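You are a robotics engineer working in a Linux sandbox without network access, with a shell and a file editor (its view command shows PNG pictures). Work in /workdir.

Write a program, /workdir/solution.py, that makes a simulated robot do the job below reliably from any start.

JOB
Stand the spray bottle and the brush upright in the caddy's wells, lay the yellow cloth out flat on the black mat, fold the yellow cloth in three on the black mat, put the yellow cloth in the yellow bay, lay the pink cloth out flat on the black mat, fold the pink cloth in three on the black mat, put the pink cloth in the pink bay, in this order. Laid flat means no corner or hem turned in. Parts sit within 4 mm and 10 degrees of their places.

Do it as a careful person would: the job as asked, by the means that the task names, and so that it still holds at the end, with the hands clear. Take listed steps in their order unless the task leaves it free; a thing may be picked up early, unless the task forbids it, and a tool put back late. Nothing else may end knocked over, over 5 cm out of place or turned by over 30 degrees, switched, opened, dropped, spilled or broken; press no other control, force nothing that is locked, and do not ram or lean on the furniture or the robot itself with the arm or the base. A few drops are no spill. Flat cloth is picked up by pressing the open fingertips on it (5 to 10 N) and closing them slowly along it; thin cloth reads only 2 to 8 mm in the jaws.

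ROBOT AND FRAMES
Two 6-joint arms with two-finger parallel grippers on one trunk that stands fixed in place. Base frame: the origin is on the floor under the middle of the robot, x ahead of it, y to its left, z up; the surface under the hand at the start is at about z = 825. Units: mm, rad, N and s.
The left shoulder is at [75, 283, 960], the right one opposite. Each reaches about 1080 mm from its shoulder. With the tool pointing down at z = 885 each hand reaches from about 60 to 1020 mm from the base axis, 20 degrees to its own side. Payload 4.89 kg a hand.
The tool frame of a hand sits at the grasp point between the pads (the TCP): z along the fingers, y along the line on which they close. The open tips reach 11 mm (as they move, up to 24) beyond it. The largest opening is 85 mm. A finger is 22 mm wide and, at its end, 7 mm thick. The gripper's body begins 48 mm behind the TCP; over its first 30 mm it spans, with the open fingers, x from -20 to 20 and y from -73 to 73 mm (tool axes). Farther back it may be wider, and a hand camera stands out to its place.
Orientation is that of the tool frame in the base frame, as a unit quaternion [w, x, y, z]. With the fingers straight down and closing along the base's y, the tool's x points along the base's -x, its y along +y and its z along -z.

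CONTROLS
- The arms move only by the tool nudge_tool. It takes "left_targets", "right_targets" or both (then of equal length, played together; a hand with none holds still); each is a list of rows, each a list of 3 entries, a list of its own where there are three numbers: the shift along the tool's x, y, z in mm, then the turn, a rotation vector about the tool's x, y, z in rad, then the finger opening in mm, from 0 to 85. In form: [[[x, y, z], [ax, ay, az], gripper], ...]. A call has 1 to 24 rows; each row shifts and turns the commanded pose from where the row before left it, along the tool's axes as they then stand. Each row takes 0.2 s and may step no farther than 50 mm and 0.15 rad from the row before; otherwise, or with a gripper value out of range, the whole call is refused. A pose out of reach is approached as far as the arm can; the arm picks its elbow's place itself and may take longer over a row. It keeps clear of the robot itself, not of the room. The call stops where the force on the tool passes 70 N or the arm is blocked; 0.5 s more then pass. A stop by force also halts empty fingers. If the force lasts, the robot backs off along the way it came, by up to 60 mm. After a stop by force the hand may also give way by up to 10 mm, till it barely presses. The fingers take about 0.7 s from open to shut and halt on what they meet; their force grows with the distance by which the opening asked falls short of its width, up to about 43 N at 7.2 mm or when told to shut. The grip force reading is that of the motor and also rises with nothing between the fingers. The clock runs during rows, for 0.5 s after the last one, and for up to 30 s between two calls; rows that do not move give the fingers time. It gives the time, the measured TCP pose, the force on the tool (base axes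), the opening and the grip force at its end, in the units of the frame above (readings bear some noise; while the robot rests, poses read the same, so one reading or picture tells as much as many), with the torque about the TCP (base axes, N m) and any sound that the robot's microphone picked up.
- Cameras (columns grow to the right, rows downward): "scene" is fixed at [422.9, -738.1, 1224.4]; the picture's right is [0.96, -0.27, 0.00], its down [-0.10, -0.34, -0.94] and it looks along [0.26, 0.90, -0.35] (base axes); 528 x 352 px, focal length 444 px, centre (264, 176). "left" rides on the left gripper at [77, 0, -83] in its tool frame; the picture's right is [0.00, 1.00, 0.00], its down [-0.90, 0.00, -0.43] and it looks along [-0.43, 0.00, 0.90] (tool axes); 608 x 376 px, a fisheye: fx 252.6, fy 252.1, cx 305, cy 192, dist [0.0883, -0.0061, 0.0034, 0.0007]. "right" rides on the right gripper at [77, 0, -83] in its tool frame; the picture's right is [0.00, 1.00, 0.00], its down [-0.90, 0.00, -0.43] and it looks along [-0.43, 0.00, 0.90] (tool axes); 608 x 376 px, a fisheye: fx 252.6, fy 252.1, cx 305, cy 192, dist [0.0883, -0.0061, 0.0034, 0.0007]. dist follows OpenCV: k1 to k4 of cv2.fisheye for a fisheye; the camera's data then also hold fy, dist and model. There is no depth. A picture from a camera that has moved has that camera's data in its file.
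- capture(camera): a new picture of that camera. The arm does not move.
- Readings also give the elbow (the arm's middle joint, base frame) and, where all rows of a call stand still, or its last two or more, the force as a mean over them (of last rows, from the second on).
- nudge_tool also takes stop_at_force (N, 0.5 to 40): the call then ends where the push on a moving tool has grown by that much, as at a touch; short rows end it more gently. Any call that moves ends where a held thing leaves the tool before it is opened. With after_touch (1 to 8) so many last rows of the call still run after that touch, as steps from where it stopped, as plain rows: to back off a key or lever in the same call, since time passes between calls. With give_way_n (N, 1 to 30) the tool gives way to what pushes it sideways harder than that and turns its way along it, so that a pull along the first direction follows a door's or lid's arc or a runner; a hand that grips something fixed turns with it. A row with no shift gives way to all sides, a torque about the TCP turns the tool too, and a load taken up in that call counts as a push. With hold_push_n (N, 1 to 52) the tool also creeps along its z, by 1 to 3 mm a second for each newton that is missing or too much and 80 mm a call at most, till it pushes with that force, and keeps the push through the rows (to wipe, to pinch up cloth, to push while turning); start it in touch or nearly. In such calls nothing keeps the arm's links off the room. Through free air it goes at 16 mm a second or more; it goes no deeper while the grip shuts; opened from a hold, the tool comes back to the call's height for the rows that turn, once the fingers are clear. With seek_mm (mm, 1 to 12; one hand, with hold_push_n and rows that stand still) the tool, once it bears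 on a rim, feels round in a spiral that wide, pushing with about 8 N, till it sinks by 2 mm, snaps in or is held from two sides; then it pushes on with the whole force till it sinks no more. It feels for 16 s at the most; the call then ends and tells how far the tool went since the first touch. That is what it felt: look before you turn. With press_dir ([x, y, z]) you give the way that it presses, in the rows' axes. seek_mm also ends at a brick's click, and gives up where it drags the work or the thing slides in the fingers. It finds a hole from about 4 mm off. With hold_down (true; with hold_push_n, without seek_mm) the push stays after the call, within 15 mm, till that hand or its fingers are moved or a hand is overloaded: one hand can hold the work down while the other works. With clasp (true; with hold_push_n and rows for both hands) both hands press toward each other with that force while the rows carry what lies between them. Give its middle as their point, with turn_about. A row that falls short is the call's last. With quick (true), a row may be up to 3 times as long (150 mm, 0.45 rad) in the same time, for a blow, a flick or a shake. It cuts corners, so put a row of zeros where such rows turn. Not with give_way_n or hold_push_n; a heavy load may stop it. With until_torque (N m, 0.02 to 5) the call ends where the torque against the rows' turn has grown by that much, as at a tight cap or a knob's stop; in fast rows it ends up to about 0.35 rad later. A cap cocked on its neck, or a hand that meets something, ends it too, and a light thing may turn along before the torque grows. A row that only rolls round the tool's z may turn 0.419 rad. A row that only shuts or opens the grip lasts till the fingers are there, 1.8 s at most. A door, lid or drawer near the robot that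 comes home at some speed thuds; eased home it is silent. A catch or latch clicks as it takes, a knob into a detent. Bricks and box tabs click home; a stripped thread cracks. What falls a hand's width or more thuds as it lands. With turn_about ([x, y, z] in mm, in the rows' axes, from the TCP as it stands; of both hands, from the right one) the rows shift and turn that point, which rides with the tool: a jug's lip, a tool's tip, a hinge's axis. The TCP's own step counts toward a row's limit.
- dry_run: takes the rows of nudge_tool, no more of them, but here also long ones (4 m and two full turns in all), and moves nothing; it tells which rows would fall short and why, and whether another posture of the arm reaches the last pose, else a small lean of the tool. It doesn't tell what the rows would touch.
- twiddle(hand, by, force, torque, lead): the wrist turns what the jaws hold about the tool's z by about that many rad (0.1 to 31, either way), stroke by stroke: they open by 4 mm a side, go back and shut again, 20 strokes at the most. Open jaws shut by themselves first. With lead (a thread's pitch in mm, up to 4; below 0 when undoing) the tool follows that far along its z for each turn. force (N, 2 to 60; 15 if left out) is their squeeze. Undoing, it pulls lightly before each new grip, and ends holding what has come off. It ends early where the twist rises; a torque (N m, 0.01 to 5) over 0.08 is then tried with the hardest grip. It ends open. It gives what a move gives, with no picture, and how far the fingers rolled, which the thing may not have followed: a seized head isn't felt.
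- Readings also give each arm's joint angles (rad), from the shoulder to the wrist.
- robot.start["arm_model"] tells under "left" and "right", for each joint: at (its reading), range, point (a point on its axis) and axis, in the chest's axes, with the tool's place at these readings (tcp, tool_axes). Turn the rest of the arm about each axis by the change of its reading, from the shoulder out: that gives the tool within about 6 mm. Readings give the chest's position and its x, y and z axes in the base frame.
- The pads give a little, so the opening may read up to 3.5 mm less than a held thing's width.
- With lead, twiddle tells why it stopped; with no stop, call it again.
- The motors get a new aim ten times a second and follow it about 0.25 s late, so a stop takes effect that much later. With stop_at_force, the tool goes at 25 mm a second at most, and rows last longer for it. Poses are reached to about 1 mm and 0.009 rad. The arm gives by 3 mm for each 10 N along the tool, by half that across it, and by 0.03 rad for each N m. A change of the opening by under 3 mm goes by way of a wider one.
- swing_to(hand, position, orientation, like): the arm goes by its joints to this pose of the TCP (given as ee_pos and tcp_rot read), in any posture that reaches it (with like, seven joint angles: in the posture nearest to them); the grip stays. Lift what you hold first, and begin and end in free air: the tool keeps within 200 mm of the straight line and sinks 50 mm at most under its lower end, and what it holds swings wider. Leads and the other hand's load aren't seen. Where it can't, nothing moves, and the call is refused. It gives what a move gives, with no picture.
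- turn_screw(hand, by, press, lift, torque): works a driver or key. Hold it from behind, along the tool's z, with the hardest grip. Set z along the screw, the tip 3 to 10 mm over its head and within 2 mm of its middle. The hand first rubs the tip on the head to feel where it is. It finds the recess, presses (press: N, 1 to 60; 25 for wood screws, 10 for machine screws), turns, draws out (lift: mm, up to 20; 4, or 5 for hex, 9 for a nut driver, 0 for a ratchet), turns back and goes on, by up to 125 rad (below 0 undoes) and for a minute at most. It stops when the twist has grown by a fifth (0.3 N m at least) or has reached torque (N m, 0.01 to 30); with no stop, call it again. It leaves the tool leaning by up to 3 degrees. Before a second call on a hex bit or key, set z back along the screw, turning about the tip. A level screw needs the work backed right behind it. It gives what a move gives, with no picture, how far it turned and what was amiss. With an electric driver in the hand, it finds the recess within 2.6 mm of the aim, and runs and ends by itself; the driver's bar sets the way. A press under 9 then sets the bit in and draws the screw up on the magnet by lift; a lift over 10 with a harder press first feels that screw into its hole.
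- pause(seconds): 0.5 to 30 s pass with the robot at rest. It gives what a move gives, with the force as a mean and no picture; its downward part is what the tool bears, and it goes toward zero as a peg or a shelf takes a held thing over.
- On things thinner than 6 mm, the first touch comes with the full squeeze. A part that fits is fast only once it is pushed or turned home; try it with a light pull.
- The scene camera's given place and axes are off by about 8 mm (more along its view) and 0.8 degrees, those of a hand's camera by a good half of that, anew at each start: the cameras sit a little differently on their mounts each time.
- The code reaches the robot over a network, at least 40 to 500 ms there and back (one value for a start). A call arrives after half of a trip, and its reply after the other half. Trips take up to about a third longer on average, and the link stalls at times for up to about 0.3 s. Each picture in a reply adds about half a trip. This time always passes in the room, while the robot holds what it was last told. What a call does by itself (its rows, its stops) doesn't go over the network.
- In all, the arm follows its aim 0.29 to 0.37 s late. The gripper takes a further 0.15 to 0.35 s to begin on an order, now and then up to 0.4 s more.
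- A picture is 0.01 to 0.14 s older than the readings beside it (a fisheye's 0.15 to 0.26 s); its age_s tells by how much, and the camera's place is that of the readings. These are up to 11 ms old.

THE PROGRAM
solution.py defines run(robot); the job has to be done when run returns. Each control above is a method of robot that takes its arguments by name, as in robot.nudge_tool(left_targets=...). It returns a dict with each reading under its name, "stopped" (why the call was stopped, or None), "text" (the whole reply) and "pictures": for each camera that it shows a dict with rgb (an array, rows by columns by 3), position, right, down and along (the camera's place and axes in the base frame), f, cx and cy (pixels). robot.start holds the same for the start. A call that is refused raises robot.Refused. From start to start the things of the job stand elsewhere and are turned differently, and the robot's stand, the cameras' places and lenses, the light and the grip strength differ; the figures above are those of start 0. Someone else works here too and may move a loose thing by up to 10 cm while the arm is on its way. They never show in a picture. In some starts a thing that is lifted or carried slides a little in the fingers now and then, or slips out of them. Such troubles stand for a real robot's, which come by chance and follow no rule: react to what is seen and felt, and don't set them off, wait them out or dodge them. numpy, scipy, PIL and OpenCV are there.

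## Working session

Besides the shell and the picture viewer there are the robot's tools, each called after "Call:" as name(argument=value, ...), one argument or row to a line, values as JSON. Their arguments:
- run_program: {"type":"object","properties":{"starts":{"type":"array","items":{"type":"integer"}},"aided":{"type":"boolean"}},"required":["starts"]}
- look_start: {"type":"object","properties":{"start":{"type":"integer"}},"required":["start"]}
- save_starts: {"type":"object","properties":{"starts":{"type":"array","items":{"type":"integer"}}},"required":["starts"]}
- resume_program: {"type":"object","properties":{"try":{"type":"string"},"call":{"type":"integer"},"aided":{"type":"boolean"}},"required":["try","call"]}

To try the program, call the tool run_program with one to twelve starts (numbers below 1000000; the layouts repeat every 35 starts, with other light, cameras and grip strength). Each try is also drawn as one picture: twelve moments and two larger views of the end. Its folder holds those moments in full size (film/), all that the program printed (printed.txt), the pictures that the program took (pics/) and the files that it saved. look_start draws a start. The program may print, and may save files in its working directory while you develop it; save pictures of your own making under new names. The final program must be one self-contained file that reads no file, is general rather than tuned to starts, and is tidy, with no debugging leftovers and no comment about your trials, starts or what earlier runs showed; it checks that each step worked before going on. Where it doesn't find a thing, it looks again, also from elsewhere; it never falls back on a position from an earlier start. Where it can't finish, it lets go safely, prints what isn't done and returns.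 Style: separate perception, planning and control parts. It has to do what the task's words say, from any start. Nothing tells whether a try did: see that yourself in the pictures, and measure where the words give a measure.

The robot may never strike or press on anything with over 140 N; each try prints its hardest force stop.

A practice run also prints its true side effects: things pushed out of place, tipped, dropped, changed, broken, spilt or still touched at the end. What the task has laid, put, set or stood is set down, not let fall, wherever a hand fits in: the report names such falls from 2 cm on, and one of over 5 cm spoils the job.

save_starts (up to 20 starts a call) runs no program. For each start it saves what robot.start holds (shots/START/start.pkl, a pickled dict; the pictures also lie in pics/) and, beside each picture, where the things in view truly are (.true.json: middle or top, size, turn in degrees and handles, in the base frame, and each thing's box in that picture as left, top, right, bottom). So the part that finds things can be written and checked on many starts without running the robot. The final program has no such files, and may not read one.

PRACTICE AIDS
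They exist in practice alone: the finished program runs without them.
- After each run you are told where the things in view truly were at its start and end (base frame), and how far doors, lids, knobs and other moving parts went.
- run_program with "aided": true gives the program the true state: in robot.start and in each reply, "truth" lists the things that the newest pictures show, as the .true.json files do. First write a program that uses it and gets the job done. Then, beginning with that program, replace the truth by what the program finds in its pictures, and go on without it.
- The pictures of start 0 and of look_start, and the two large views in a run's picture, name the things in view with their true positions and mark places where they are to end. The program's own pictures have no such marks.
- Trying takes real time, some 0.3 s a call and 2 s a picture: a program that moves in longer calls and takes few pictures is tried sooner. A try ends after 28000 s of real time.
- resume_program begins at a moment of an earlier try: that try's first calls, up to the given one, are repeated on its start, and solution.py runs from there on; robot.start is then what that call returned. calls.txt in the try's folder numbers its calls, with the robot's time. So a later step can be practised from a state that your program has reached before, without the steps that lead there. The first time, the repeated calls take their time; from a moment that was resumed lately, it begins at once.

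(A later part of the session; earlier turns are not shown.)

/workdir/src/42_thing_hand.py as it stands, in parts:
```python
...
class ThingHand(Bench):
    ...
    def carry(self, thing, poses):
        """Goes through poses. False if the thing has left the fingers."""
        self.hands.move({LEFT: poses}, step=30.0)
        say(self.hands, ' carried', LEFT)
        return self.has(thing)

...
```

```bash
cd /workdir && cat dev/tops.py && python3 dev/tops.py /tmp/a.png 170 0 10 runs/015_start* ; python3 -c "
import cv2; print(cv2.imread('/tmp/a.png').shape)"; ls -d runs/015_start*
```

```text
import sys,glob,cv2,numpy as np
# tops.py out size first dirs...
out,sz,first=sys.argv[1],int(sys.argv[2]),int(sys.argv[3]); cols=int(sys.argv[4])
rows=[]
for d in sys.argv[5:]:
    fs=sorted(glob.glob(d+'/top_*.jpg'))[first:]
    ims=[]
    for f in fs:
        im=cv2.imread(f); n=im.shape[0]; c=int(n*0.11); im=cv2.resize(im[c:n-c,c:n-c],(sz,sz),interpolation=cv2.INTER_AREA); cv2.putText(im,d.split('start')[-1].strip('/')+':'+f.split('_')[-1][:2],(2,11),0,0.4,(255,0,0),1); ims.append(im)
    while len(ims)%cols: ims.append(np.zeros((sz,sz,3),np.uint8))
    for k in range(0,len(ims),cols): rows.append(np.hstack(ims[k:k+cols]))
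cv2.imwrite(out,np.vstack(rows))
(3910, 1700, 3)
runs/015_start112
runs/015_start147
runs/015_start182
runs/015_start217
runs/015_start252
runs/015_start287
runs/015_start322
runs/015_start357
runs/015_start392
runs/015_start42
runs/015_start7
runs/015_start77
```

View /tmp/a.png

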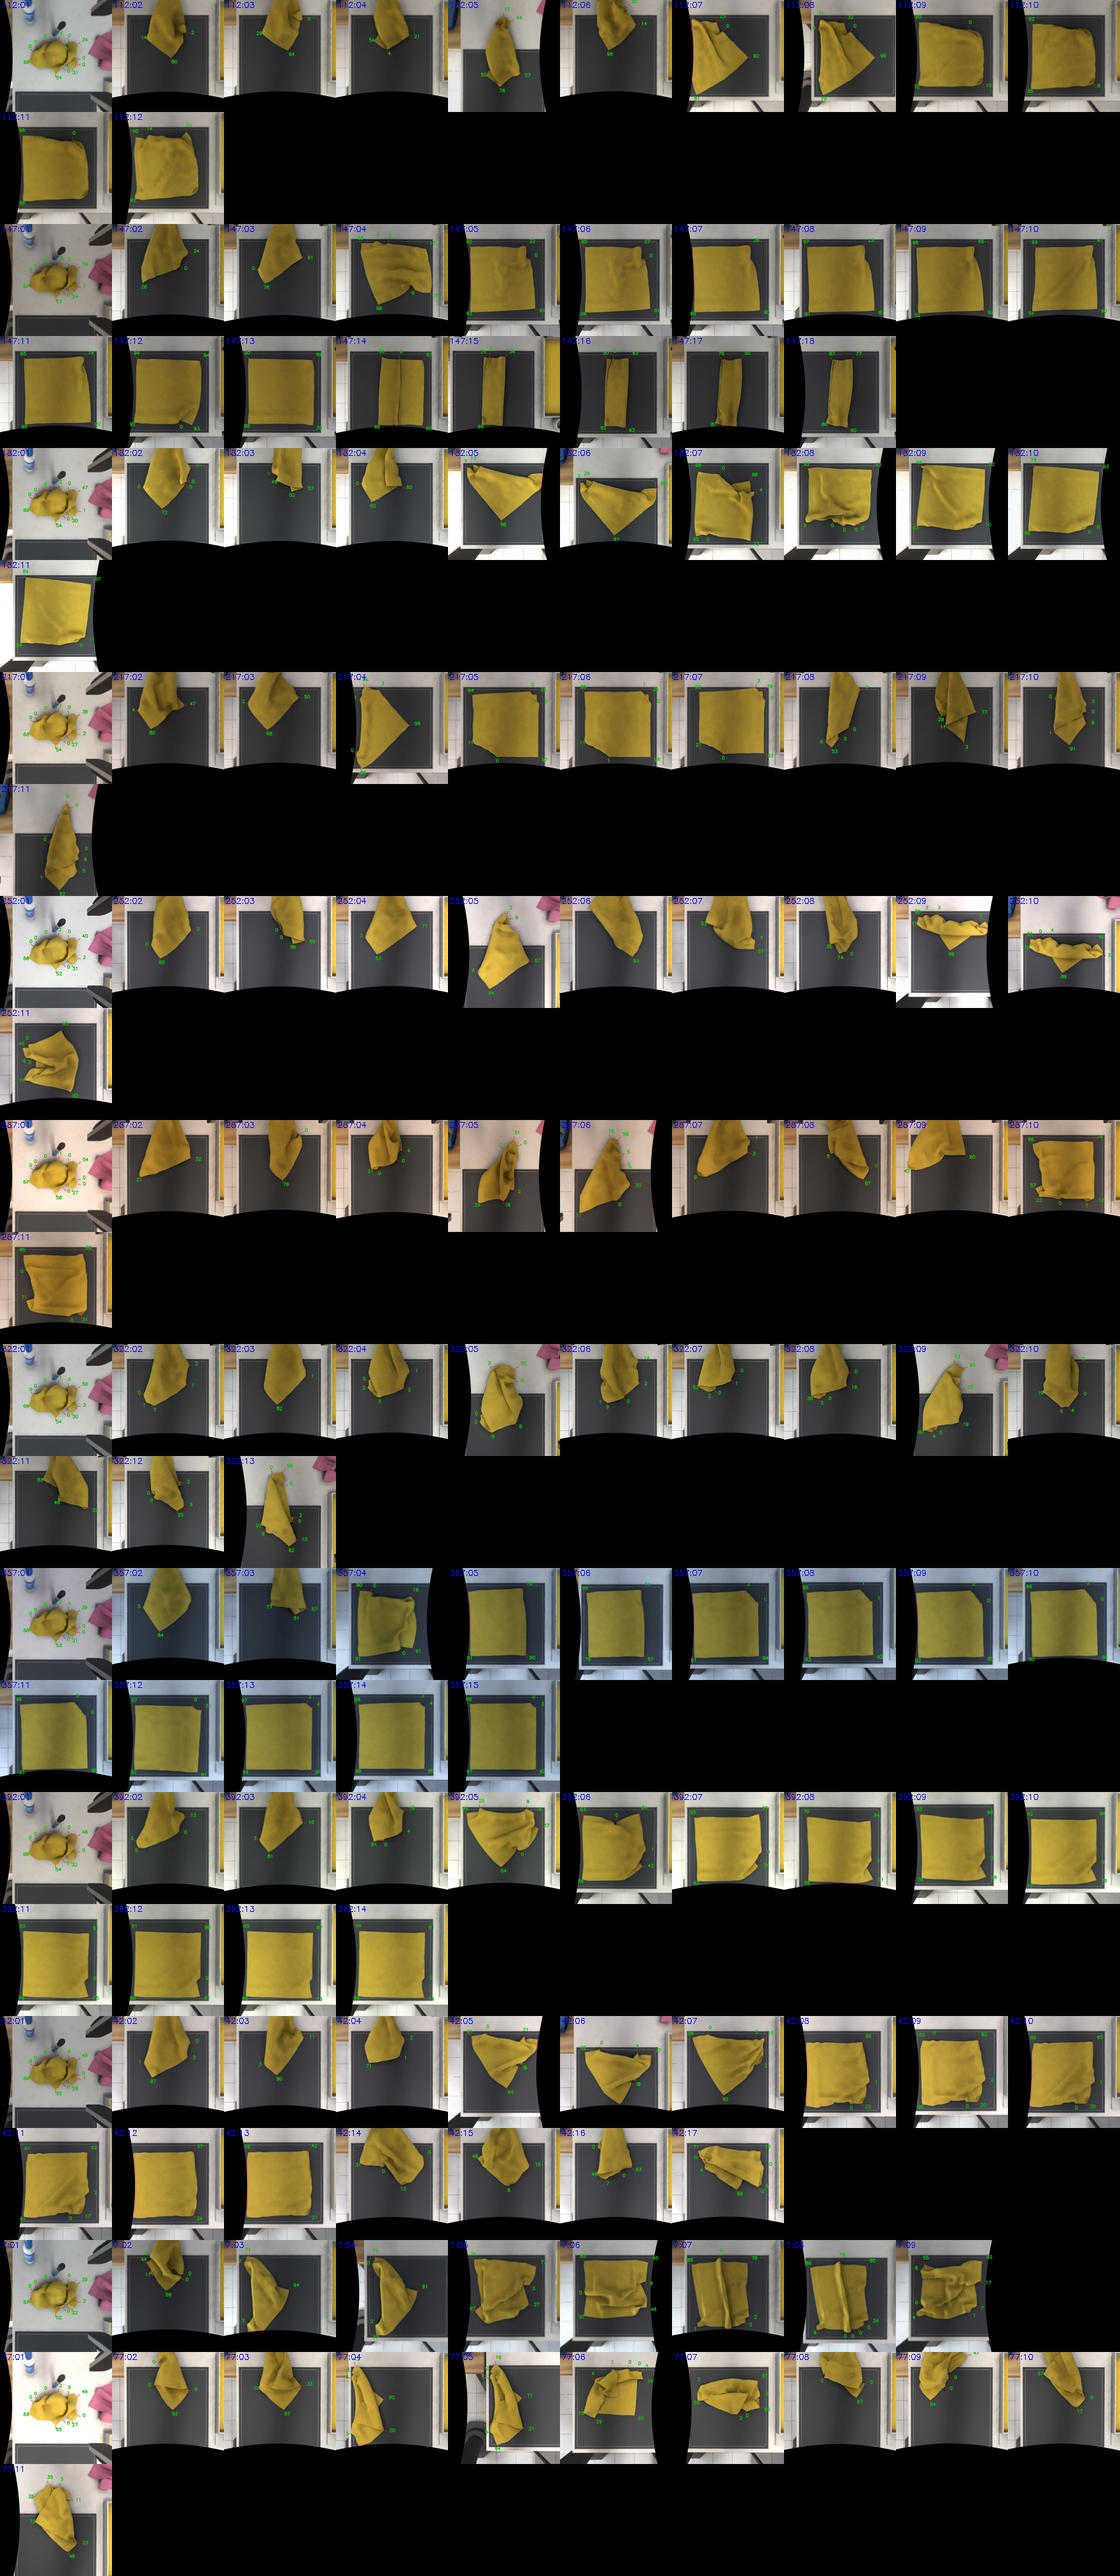

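```bash
cd /workdir && python3 - <<'E'
import cv2,numpy as np
items=[(357,6,1,1),(357,7,1,1),(357,12,1,1),(217,5,-1,-1),(217,7,-1,-1),(112,10,1,-1),(182,10,1,-1),(42,9,1,-1),(392,11,1,-1),(147,7,1,1)]
ims=[]
for r,k,su,sv in items:
    im=cv2.imread(f'runs/015_start{r}/top_{k:02d}.jpg'); n=im.shape[0]
    hsv=cv2.cvtColor(im,cv2.COLOR_BGR2HSV); m=(hsv[...,0]>17)&(hsv[...,0]<35)&(hsv[...,1]>110); m=cv2.morphologyEx(m.astype(np.uint8),cv2.MORPH_OPEN,np.ones((9,9)))
    c=max(cv2.findContours(m,0,1)[0],key=cv2.contourArea)[:,0]
    p=c[np.argmax(c[:,0]*su-c[:,1]*sv)]; x,y=p[0]-su*40,p[1]+sv*40
    t=im[y-130:y+130,x-130:x+130].copy(); t=np.clip((t.astype(float)-40)*1.7,0,255).astype(np.uint8)
    cv2.putText(t,f'{r}:{k}',(2,14),0,0.5,(255,0,0),1); ims.append(t)
cv2.imwrite('/tmp/a.png',np.vstack([np.hstack(ims[:5]),np.hstack(ims[5:])]))
E
grep -h 'BOX\|SLIDE' runs/015_start357/log.txt | sed 's/array//g' | head -8
```

```text
BOX [-8. -2.] [244. 244.] 1.7 [2, 4, 29, 2] [93, 93, 1, 95] 21.3
SLIDE [('l', ([-118.,   99.]), ([-2.,  4.])), ('r', ([ 100., -105.]), ([ 4., -3.]))]
BOX [-8. -1.] [246. 247.] 1.7 [2, 1, 29, 1] [92, 96, 3, 96] 22.8
SLIDE [('l', ([-120.,  103.]), ([0., 2.])), ('r', ([ 103., -106.]), ([ 2., -0.]))]
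BOX [-8. -1.] [246. 247.] 1.7 [2, 1, 30, 1] [93, 98, 3, 96] 23.1
BOX [-2. -9.] [244. 244.] -2.1 [3, 3, 9, 1] [92, 91, 51, 97] 10.5
SLIDE [('l', ([109.,  82.]), ([ 1., 14.])), ('r', ([-111., -111.]), ([-5., -2.]))]
BOX [-3. -3.] [247. 247.] 0.3 [2, 3, 11, 4] [96, 90, 4, 98] 9.3
```

View /tmp/a.png

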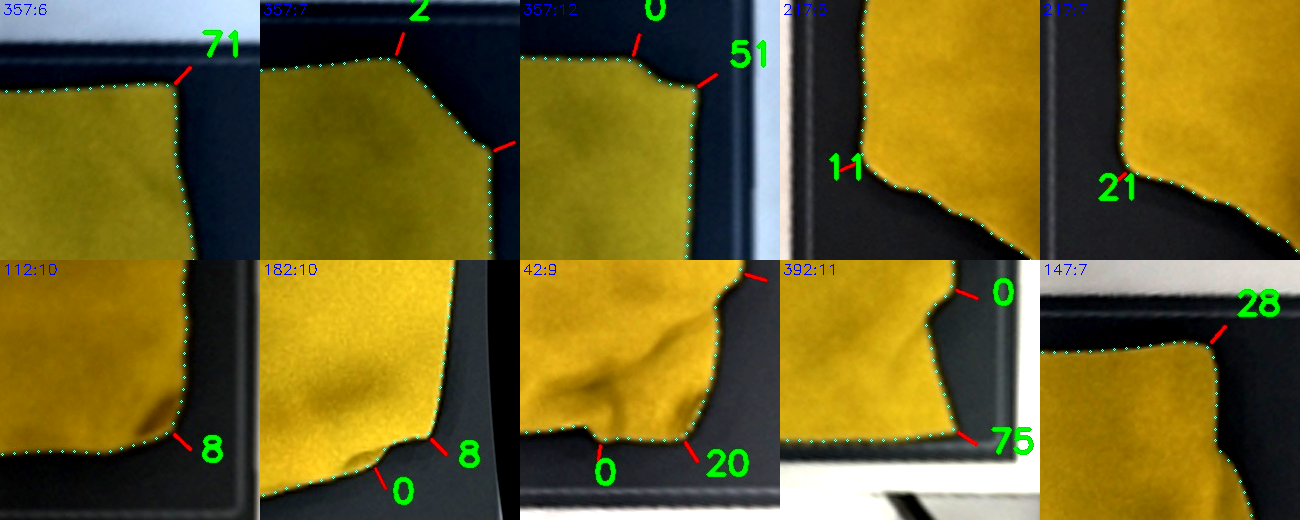

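```bash
cd /workdir && grep -A30 'FLAT' runs/015_start147/log.txt | sed 's/array//g; s/wall.*//' | cut -c1-110; ls runs/015_start147; python3 - <<'E'
import cv2,numpy as np,glob
d='runs/015_start147/'
fs=sorted(glob.glob(d+'s*_*scoop.jpg')+glob.glob(d+'s*carry.jpg'))+sorted(glob.glob(d+'s*off.jpg'))[-2:]
ims=[cv2.resize(cv2.imread(f),(209,188)) for f in fs]
b=cv2.imread(d+'bay.jpg')
g=np.vstack([np.hstack(ims[0::2][:3]),np.hstack(ims[1::2][:3])])
cv2.imwrite('/tmp/a.png',np.hstack([b,g]))
E
```

```text
FLAT t 234.6 
 shut t 244.9 l w2.5 r w2.5 
 pinched t 246.2 l w2.5 r w2.5 
 flipped t 250.0 l w2.5 r w2.5 
view 14 area 40885 hid 4 [(-32, 131, 68), (-45, -121, 96), (117, -124, 83), (119, 119, 67)]
FOLDED [40.  0.] [168. 247.] -1.9 6.4
 shut t 269.7 l w2.3 r w2.3 
 pinched t 270.9 l w2.3 r w2.3 
 flipped t 274.9 l w2.3 r w2.3 
view 15 area 20602 hid 20 [(-34, 130, 75), (-42, -122, 95), (43, 130, 34)]
view 16 area 21026 hid 0 [(-32, 128, 87), (-42, -122, 92), (35, -128, 63), (46, 128, 63)]
FOLDED [1. 1.] [ 84. 254.] -2.3 3.8
STRIP on
 shut t 299.8 l w2.4 r w3.5 
 pinched t 301.1 l w2.4 r w3.5 
view 17 area 19878 hid 55 [(-20, 123, 75), (-43, -114, 87), (50, 125, 50)]
view 18 area 20213 hid 0 [(-19, 122, 87), (-42, -115, 86), (34, -131, 60), (52, 123, 77)]
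STRIP scoop
 shut t 330.0 l w4.0 r w6.9 
 pinched t 331.3 l w4.0 r w6.3 
 over t 337.2 l w4.0 r w5.9 
end t 361.7 
bay.jpg
calls.txt
film
film.png
follow.txt
log.txt
pics
printed.txt
s01_l_off.jpg
s02_r_off.jpg
s03_l_off.jpg
s04_r_off.jpg
s05_l_off.jpg
s06_r_off.jpg
s07_l_off.jpg
s08_r_off.jpg
s09_l_off.jpg
s10_r_off.jpg
s11_l_on.jpg
s12_r_on.jpg
s13_l_off.jpg
s14_r_off.jpg
s15_l_scoop.jpg
s16_r_scoop.jpg
s17_l_carry.jpg
s18_r_carry.jpg
s19_l_off.jpg
s20_r_off.jpg
solution.py
top_01.jpg
top_02.jpg
top_03.jpg
top_04.jpg
top_05.jpg
top_06.jpg
top_07.jpg
top_08.jpg
top_09.jpg
top_10.jpg
top_11.jpg
top_12.jpg
top_13.jpg
top_14.jpg
top_15.jpg
top_16.jpg
top_17.jpg
top_18.jpg
```

View /tmp/a.png

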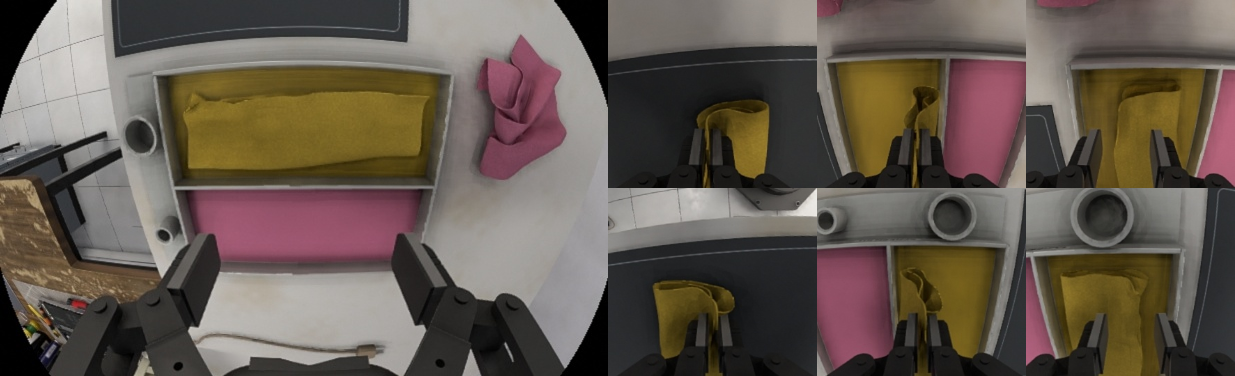

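```bash
cd /workdir && cat dev/fake.py; cat dev/build.sh
```

```text
"""Runs solution.py against a kinematic stand-in, with pictures redrawn from a flat drawing, to catch plain bugs."""
import sys, pickle, os, glob, json
exec(open('/workdir/solution.py').read())
class Fake:
    class Refused(Exception): pass
    def __init__(s, start, states):
        s.start = pickle.load(open('/workdir/shots/%d/start.pkl' % start, 'rb')); s.r = {k: v for k, v in s.start.items() if k != 'pictures'}
        s.p = {h: np.array(s.r[h + '_ee_pos'], float) for h in HANDS}; s.R = {h: Rotation.from_quat([0, 1, 0, 0]).as_matrix() for h in HANDS}
        T = {t['name']: t for c in ('scene', 'left', 'right') for t in json.load(open(f'/workdir/shots/{start}/pics/000_{c}.true.json'))['things']}
        s.r['stopped'] = None; s.r['text'] = ''; s.calls = 0; s.states = states; s.M = Frame(T['black mat']['top'], deg(-45)); s.C = Frame(s.M.world((302, 27.6), 2), deg(-45))
        s.things = {th.name: [np.r_[T[n]['centre'][:2], 825.], UP.copy()] for th, n in ((BOTTLE, 'screen spray bottle'), (BRUSH, 'dusting brush'))}; s.held = None
        s.pinkat = s.M.local(T['pink cloth']['centre'])[:2]; s.worst = 99
        s.start = dict(s.start); s.start['pictures'] = {h: s.capture(h, s.start)['pictures'][h] for h in HANDS}
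    def floor(s, p):
        for th in THINGS:
            if norm((s.C.world(th.well) - p)[:2]) < 2.5: return 829.
            if norm((s.C.world(th.well) - p)[:2]) < 25: return 853.5
        return 827. if np.abs(s.M.local(p)[:2]).max() < 153 else 825.
    def nudge_tool(s, **k):
        s.calls += 1; n = None; s.r['stopped'] = None
        for h in HANDS:
            rows = k.get(h + '_targets')
            if not rows: continue
            assert len(rows) <= 24 and n in (None, len(rows)); n = len(rows)
            for d, t, g in rows:
                assert norm(d) <= 50 and norm(t) <= 0.15 and 0 <= g <= 85, (d, t, g)
                s.p[h] = s.p[h] + s.R[h] @ d; s.R[h] = s.R[h] @ Rotation.from_rotvec(t).as_matrix()
                y, l = yaw_and_lean(s.R[h])
                tip = s.p[h] + 24 * s.R[h][:, 2]; st = norm(wrist(h, tip, l)[1] - SHOULDER[h])
                if st > 800: log('  !! REACH', h, s.M.local(tip).round(), round(st))
                if k.get('stop_at_force') and len([1 for x in HANDS if k.get(x + '_targets')]) == 2 and norm(s.p[LEFT] - s.p[RIGHT]) > 200: break
                for th in THINGS:
                    f, a = s.things[th.name]
                    if h == LEFT and s.held and s.held[0] is th:
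                        f, a = s.things[th.name] = [s.p[h] + s.R[h] @ s.held[1], s.R[h] @ s.held[2]]
                        if g > th.width:
                            s.held = None
                            if f[2] > s.floor(f) + 15: s.things[th.name] = [np.r_[f[:2], s.floor(f) + th.width / 2], np.r_[direction(f[0]), 0]]
                            else: s.things[th.name] = [np.r_[f[:2], s.floor(f)], UP.copy()]
                        elif k.get('stop_at_force') and f[2] < s.floor(f): s.r['stopped'] = 'as much as was asked'
                    elif h == LEFT and g < th.width and norm(np.cross(tip - f, a)) < 12 and 10 < (tip - f) @ a < th.length:
                        f = f - s.R[h][:, 1] * ((f - tip) @ s.R[h][:, 1]); s.held = (th, s.R[h].T @ (f - s.p[h]), s.R[h].T @ a)
                    else:
                        c, r = hand_balls(h, Pose(tip, y, g, l)); tc, tr = thing_balls(th, f, a)
                        gap = (norm(c[:, None] - tc) - r[:, None] - tr).min()
                        if gap < -3 and norm(np.cross(tip - f, a)) > 15: log('  !! HIT', h, th.name, round(gap), s.M.local(tip).round())
                if s.r['stopped']: break
            x, y, z, w = Rotation.from_matrix(s.R[h]).as_quat()
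            s.r[h + '_ee_pos'] = s.p[h].round(1).tolist(); s.r[h + '_tcp_rot'] = [w, x, y, z]
            s.r[h + '_gripper_width'] = s.held[0].width - 2 if s.held and h == LEFT else max(g, 2.5 if 'STRIP' not in open('log.txt').read().split('CLOTH')[-1] else 5.0)
        s.r['t'] += 0.2 * n + 0.5
        return dict(s.r)
    def pause(s, seconds): return dict(s.r)
    def capture(s, camera, start=None):
        h = camera; pic = dict(s.start['pictures'][h]); R = s.R[h]
        pic.update(position=s.p[h] + R @ [77, 0, -83], right=R @ [0, 1, 0], down=R @ unit([-0.9, 0, -0.43]), along=R @ unit([-0.43, 0, 0.9]))
        v = View(pic, h, 85); px = np.stack(np.meshgrid(np.arange(608), np.arange(376)), -1)
        ray = v.ray(px); on = lambda F, hh: F.local(v.place + ray * (F.origin[2] + hh - v.place[2]) / ray[..., 2:])[..., :2]
        q = on(s.M, 0); img = np.full((376, 608, 3), 200, np.uint8); img[(np.abs(q) < 153).all(-1)] = 55
        RGB = {'yellow': (190, 150, 30), 'pink': (190, 90, 130)}
        c0, c1, c2 = on(s.C, 0), on(s.C, 22), on(s.C, 24.5)
        for name, b in BAYS.items(): img[(np.abs(c0 - b) < BAY_SIZE / 2).all(-1) & (np.abs(c1 - b) < BAY_SIZE / 2).all(-1)] = RGB[name]
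        for th in THINGS: img[norm(c2 - th.well) < th.bore / 2] = 110
        for name, poly in s.states(s).items():
            top = np.zeros((2400, 2400), np.uint8); cv2.fillPoly(top, [np.int32(np.array(poly, float) * 2 + 1000)], 1)
            i = np.clip(q * 2 + 1000, 0, 2399).astype(int); img[top[i[..., 1], i[..., 0]] > 0] = RGB[name] if s.M.local(s.C.origin)[0] - 122 > np.mean(poly, 0)[0] or np.mean(poly, 0)[1] > 200 else np.array(RGB[name]) * 1.15
        for th in sorted(THINGS, key=lambda th: -norm(s.things[th.name][0] - v.place)):
            f, a = s.things[th.name]; ac = unit(np.cross(a, [.6, 0, .8])); ring = direction(np.arange(0, 6.28, .2)).T @ np.array([ac, np.cross(a, ac)])
            for lo, hi, r, sh in sorted(th.parts, key=lambda p: -abs((p[0] + p[1]) / 2 - (v.place - f) @ a)):
                pts = v.project(np.concatenate([f + e * a + r * ring for e in (lo, hi)]))
                cv2.fillConvexPoly(img, cv2.convexHull(np.int32(pts * 16)), {BLUE: (40, 80, 160), DARK: (35, 35, 35), PALE: (190, 190, 190)}[sh], cv2.LINE_AA, 4)
        pic['rgb'] = cv2.GaussianBlur(img, (0, 0), 0.7); return {'pictures': {h: pic}}
def states(s):
    parts = (open('log.txt').read() if os.path.exists('log.txt') else '').split('CLOTH')[1:] + ['', '']
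    def one(t, heap, bay):
        if ' over' in t: return np.array([(-41, -123), (41, -123), (41, 123), (-41, 123)]) + (302, 27.6) + BAYS[bay]
        if t.count(' flipped') == 2: return [(-41, -123), (41, -123), (41, 123), (-41, 123)]
        if t.count(' flipped') == 1: return np.array([(-41, -123), (123, -123), (123, 123), (-41, 123)]) * (-1 if 'SIDE 1' in t else 1, 1)
        if t.count('taut') > 2 and t.count('SLIDE') > 1: return [(-123, -123), (123, -123), (123, 123), (-123, 123)]
        if t.count('taut') > 1: return [(-123, -123), (100, -123), (123, -100), (123, 123), (-123, 123)]
        if 'taut' in t: return [(-140, 110), (0, -40), (140, 110)] if 'LANE [0. 1.]' in t else [(-140, -110), (140, -110), (0, 40)]
        if 'trailed' in t: return [(-10, 275), (-72, 90), (0, 0), (70, 80), (60, 130)]
        return heap
    heap = np.array([(-103, 268), (-50, 235), (50, 235), (70, 330), (-75, 320)])
    return {'yellow': one(parts[0], heap, 'yellow'), 'pink': one(parts[1], heap - (0, 290) + s.pinkat, 'pink')}
if __name__ == '__main__':
    d = '/tmp/f%s' % sys.argv[1]; os.makedirs(d, exist_ok=True); os.chdir(d); os.system('rm -f *; touch log.txt')
    f = Fake(int(sys.argv[1]), states)
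    if len(sys.argv) > 2: variant = lambda r: int(sys.argv[2])
    run(f); print(sys.argv[1:], 'calls', f.calls, 't', round(f.r['t']), [(f.C.local(p).round(1)) for p, a in f.things.values()], [l.strip() for l in open('log.txt') if '!!' in l or 'FAIL' in l][:4])
#!/bin/bash
# build.sh files... : experiment build
cd /workdir; cat "$@" > solution.py 2>/dev/null; python3 -m py_compile solution.py && date
```

```bash
cd /workdir && python3 - <<'E'
import cv2,numpy as np
def disc(r): return cv2.getStructuringElement(cv2.MORPH_ELLIPSE,(2*r+1,)*2)
items=[(357,6,1,1),(357,7,1,1),(357,12,1,1),(217,5,-1,-1),(217,7,-1,-1),(112,10,1,-1),(112,10,1,1),(182,10,1,-1),(42,9,1,-1),(392,11,1,-1),(147,7,1,1),(147,13,1,1),(42,13,1,-1)]
for r,k,su,sv in items:
    im=cv2.imread(f'runs/015_start{r}/top_{k:02d}.jpg'); n=im.shape[0]
    hsv=cv2.cvtColor(im,cv2.COLOR_BGR2HSV); m=(hsv[...,0]>17)&(hsv[...,0]<35)&(hsv[...,1]>110); m=cv2.morphologyEx(m.astype(np.uint8),cv2.MORPH_OPEN,np.ones((9,9)))
    c=max(cv2.findContours(m,0,1)[0],key=cv2.contourArea); M=np.zeros_like(m); cv2.fillPoly(M,[c],1); c=c[:,0]
    p=c[np.argmax(c[:,0]*su-c[:,1]*sv)]
    g=cv2.GaussianBlur(im[...,2].astype(np.float32),(0,0),2)
    bh=cv2.morphologyEx(g*M,cv2.MORPH_BLACKHAT,disc(14))/np.median(g[M>0])
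    yy,xx=np.indices(m.shape); near=(np.hypot(xx-p[0],yy-p[1])<80)&(cv2.erode(M,disc(6))>0)
    print(r,k,su,sv,round(float(np.percentile(bh[near],99)),3))
E
```

```text
357 6 1 1 0.034
357 7 1 1 0.035
357 12 1 1 0.022
217 5 -1 -1 0.028
217 7 -1 -1 0.029
112 10 1 -1 0.185
112 10 1 1 0.145
182 10 1 -1 0.084
42 9 1 -1 0.124
392 11 1 -1 0.036
147 7 1 1 0.039
147 13 1 1 0.034
42 13 1 -1 0.035
```

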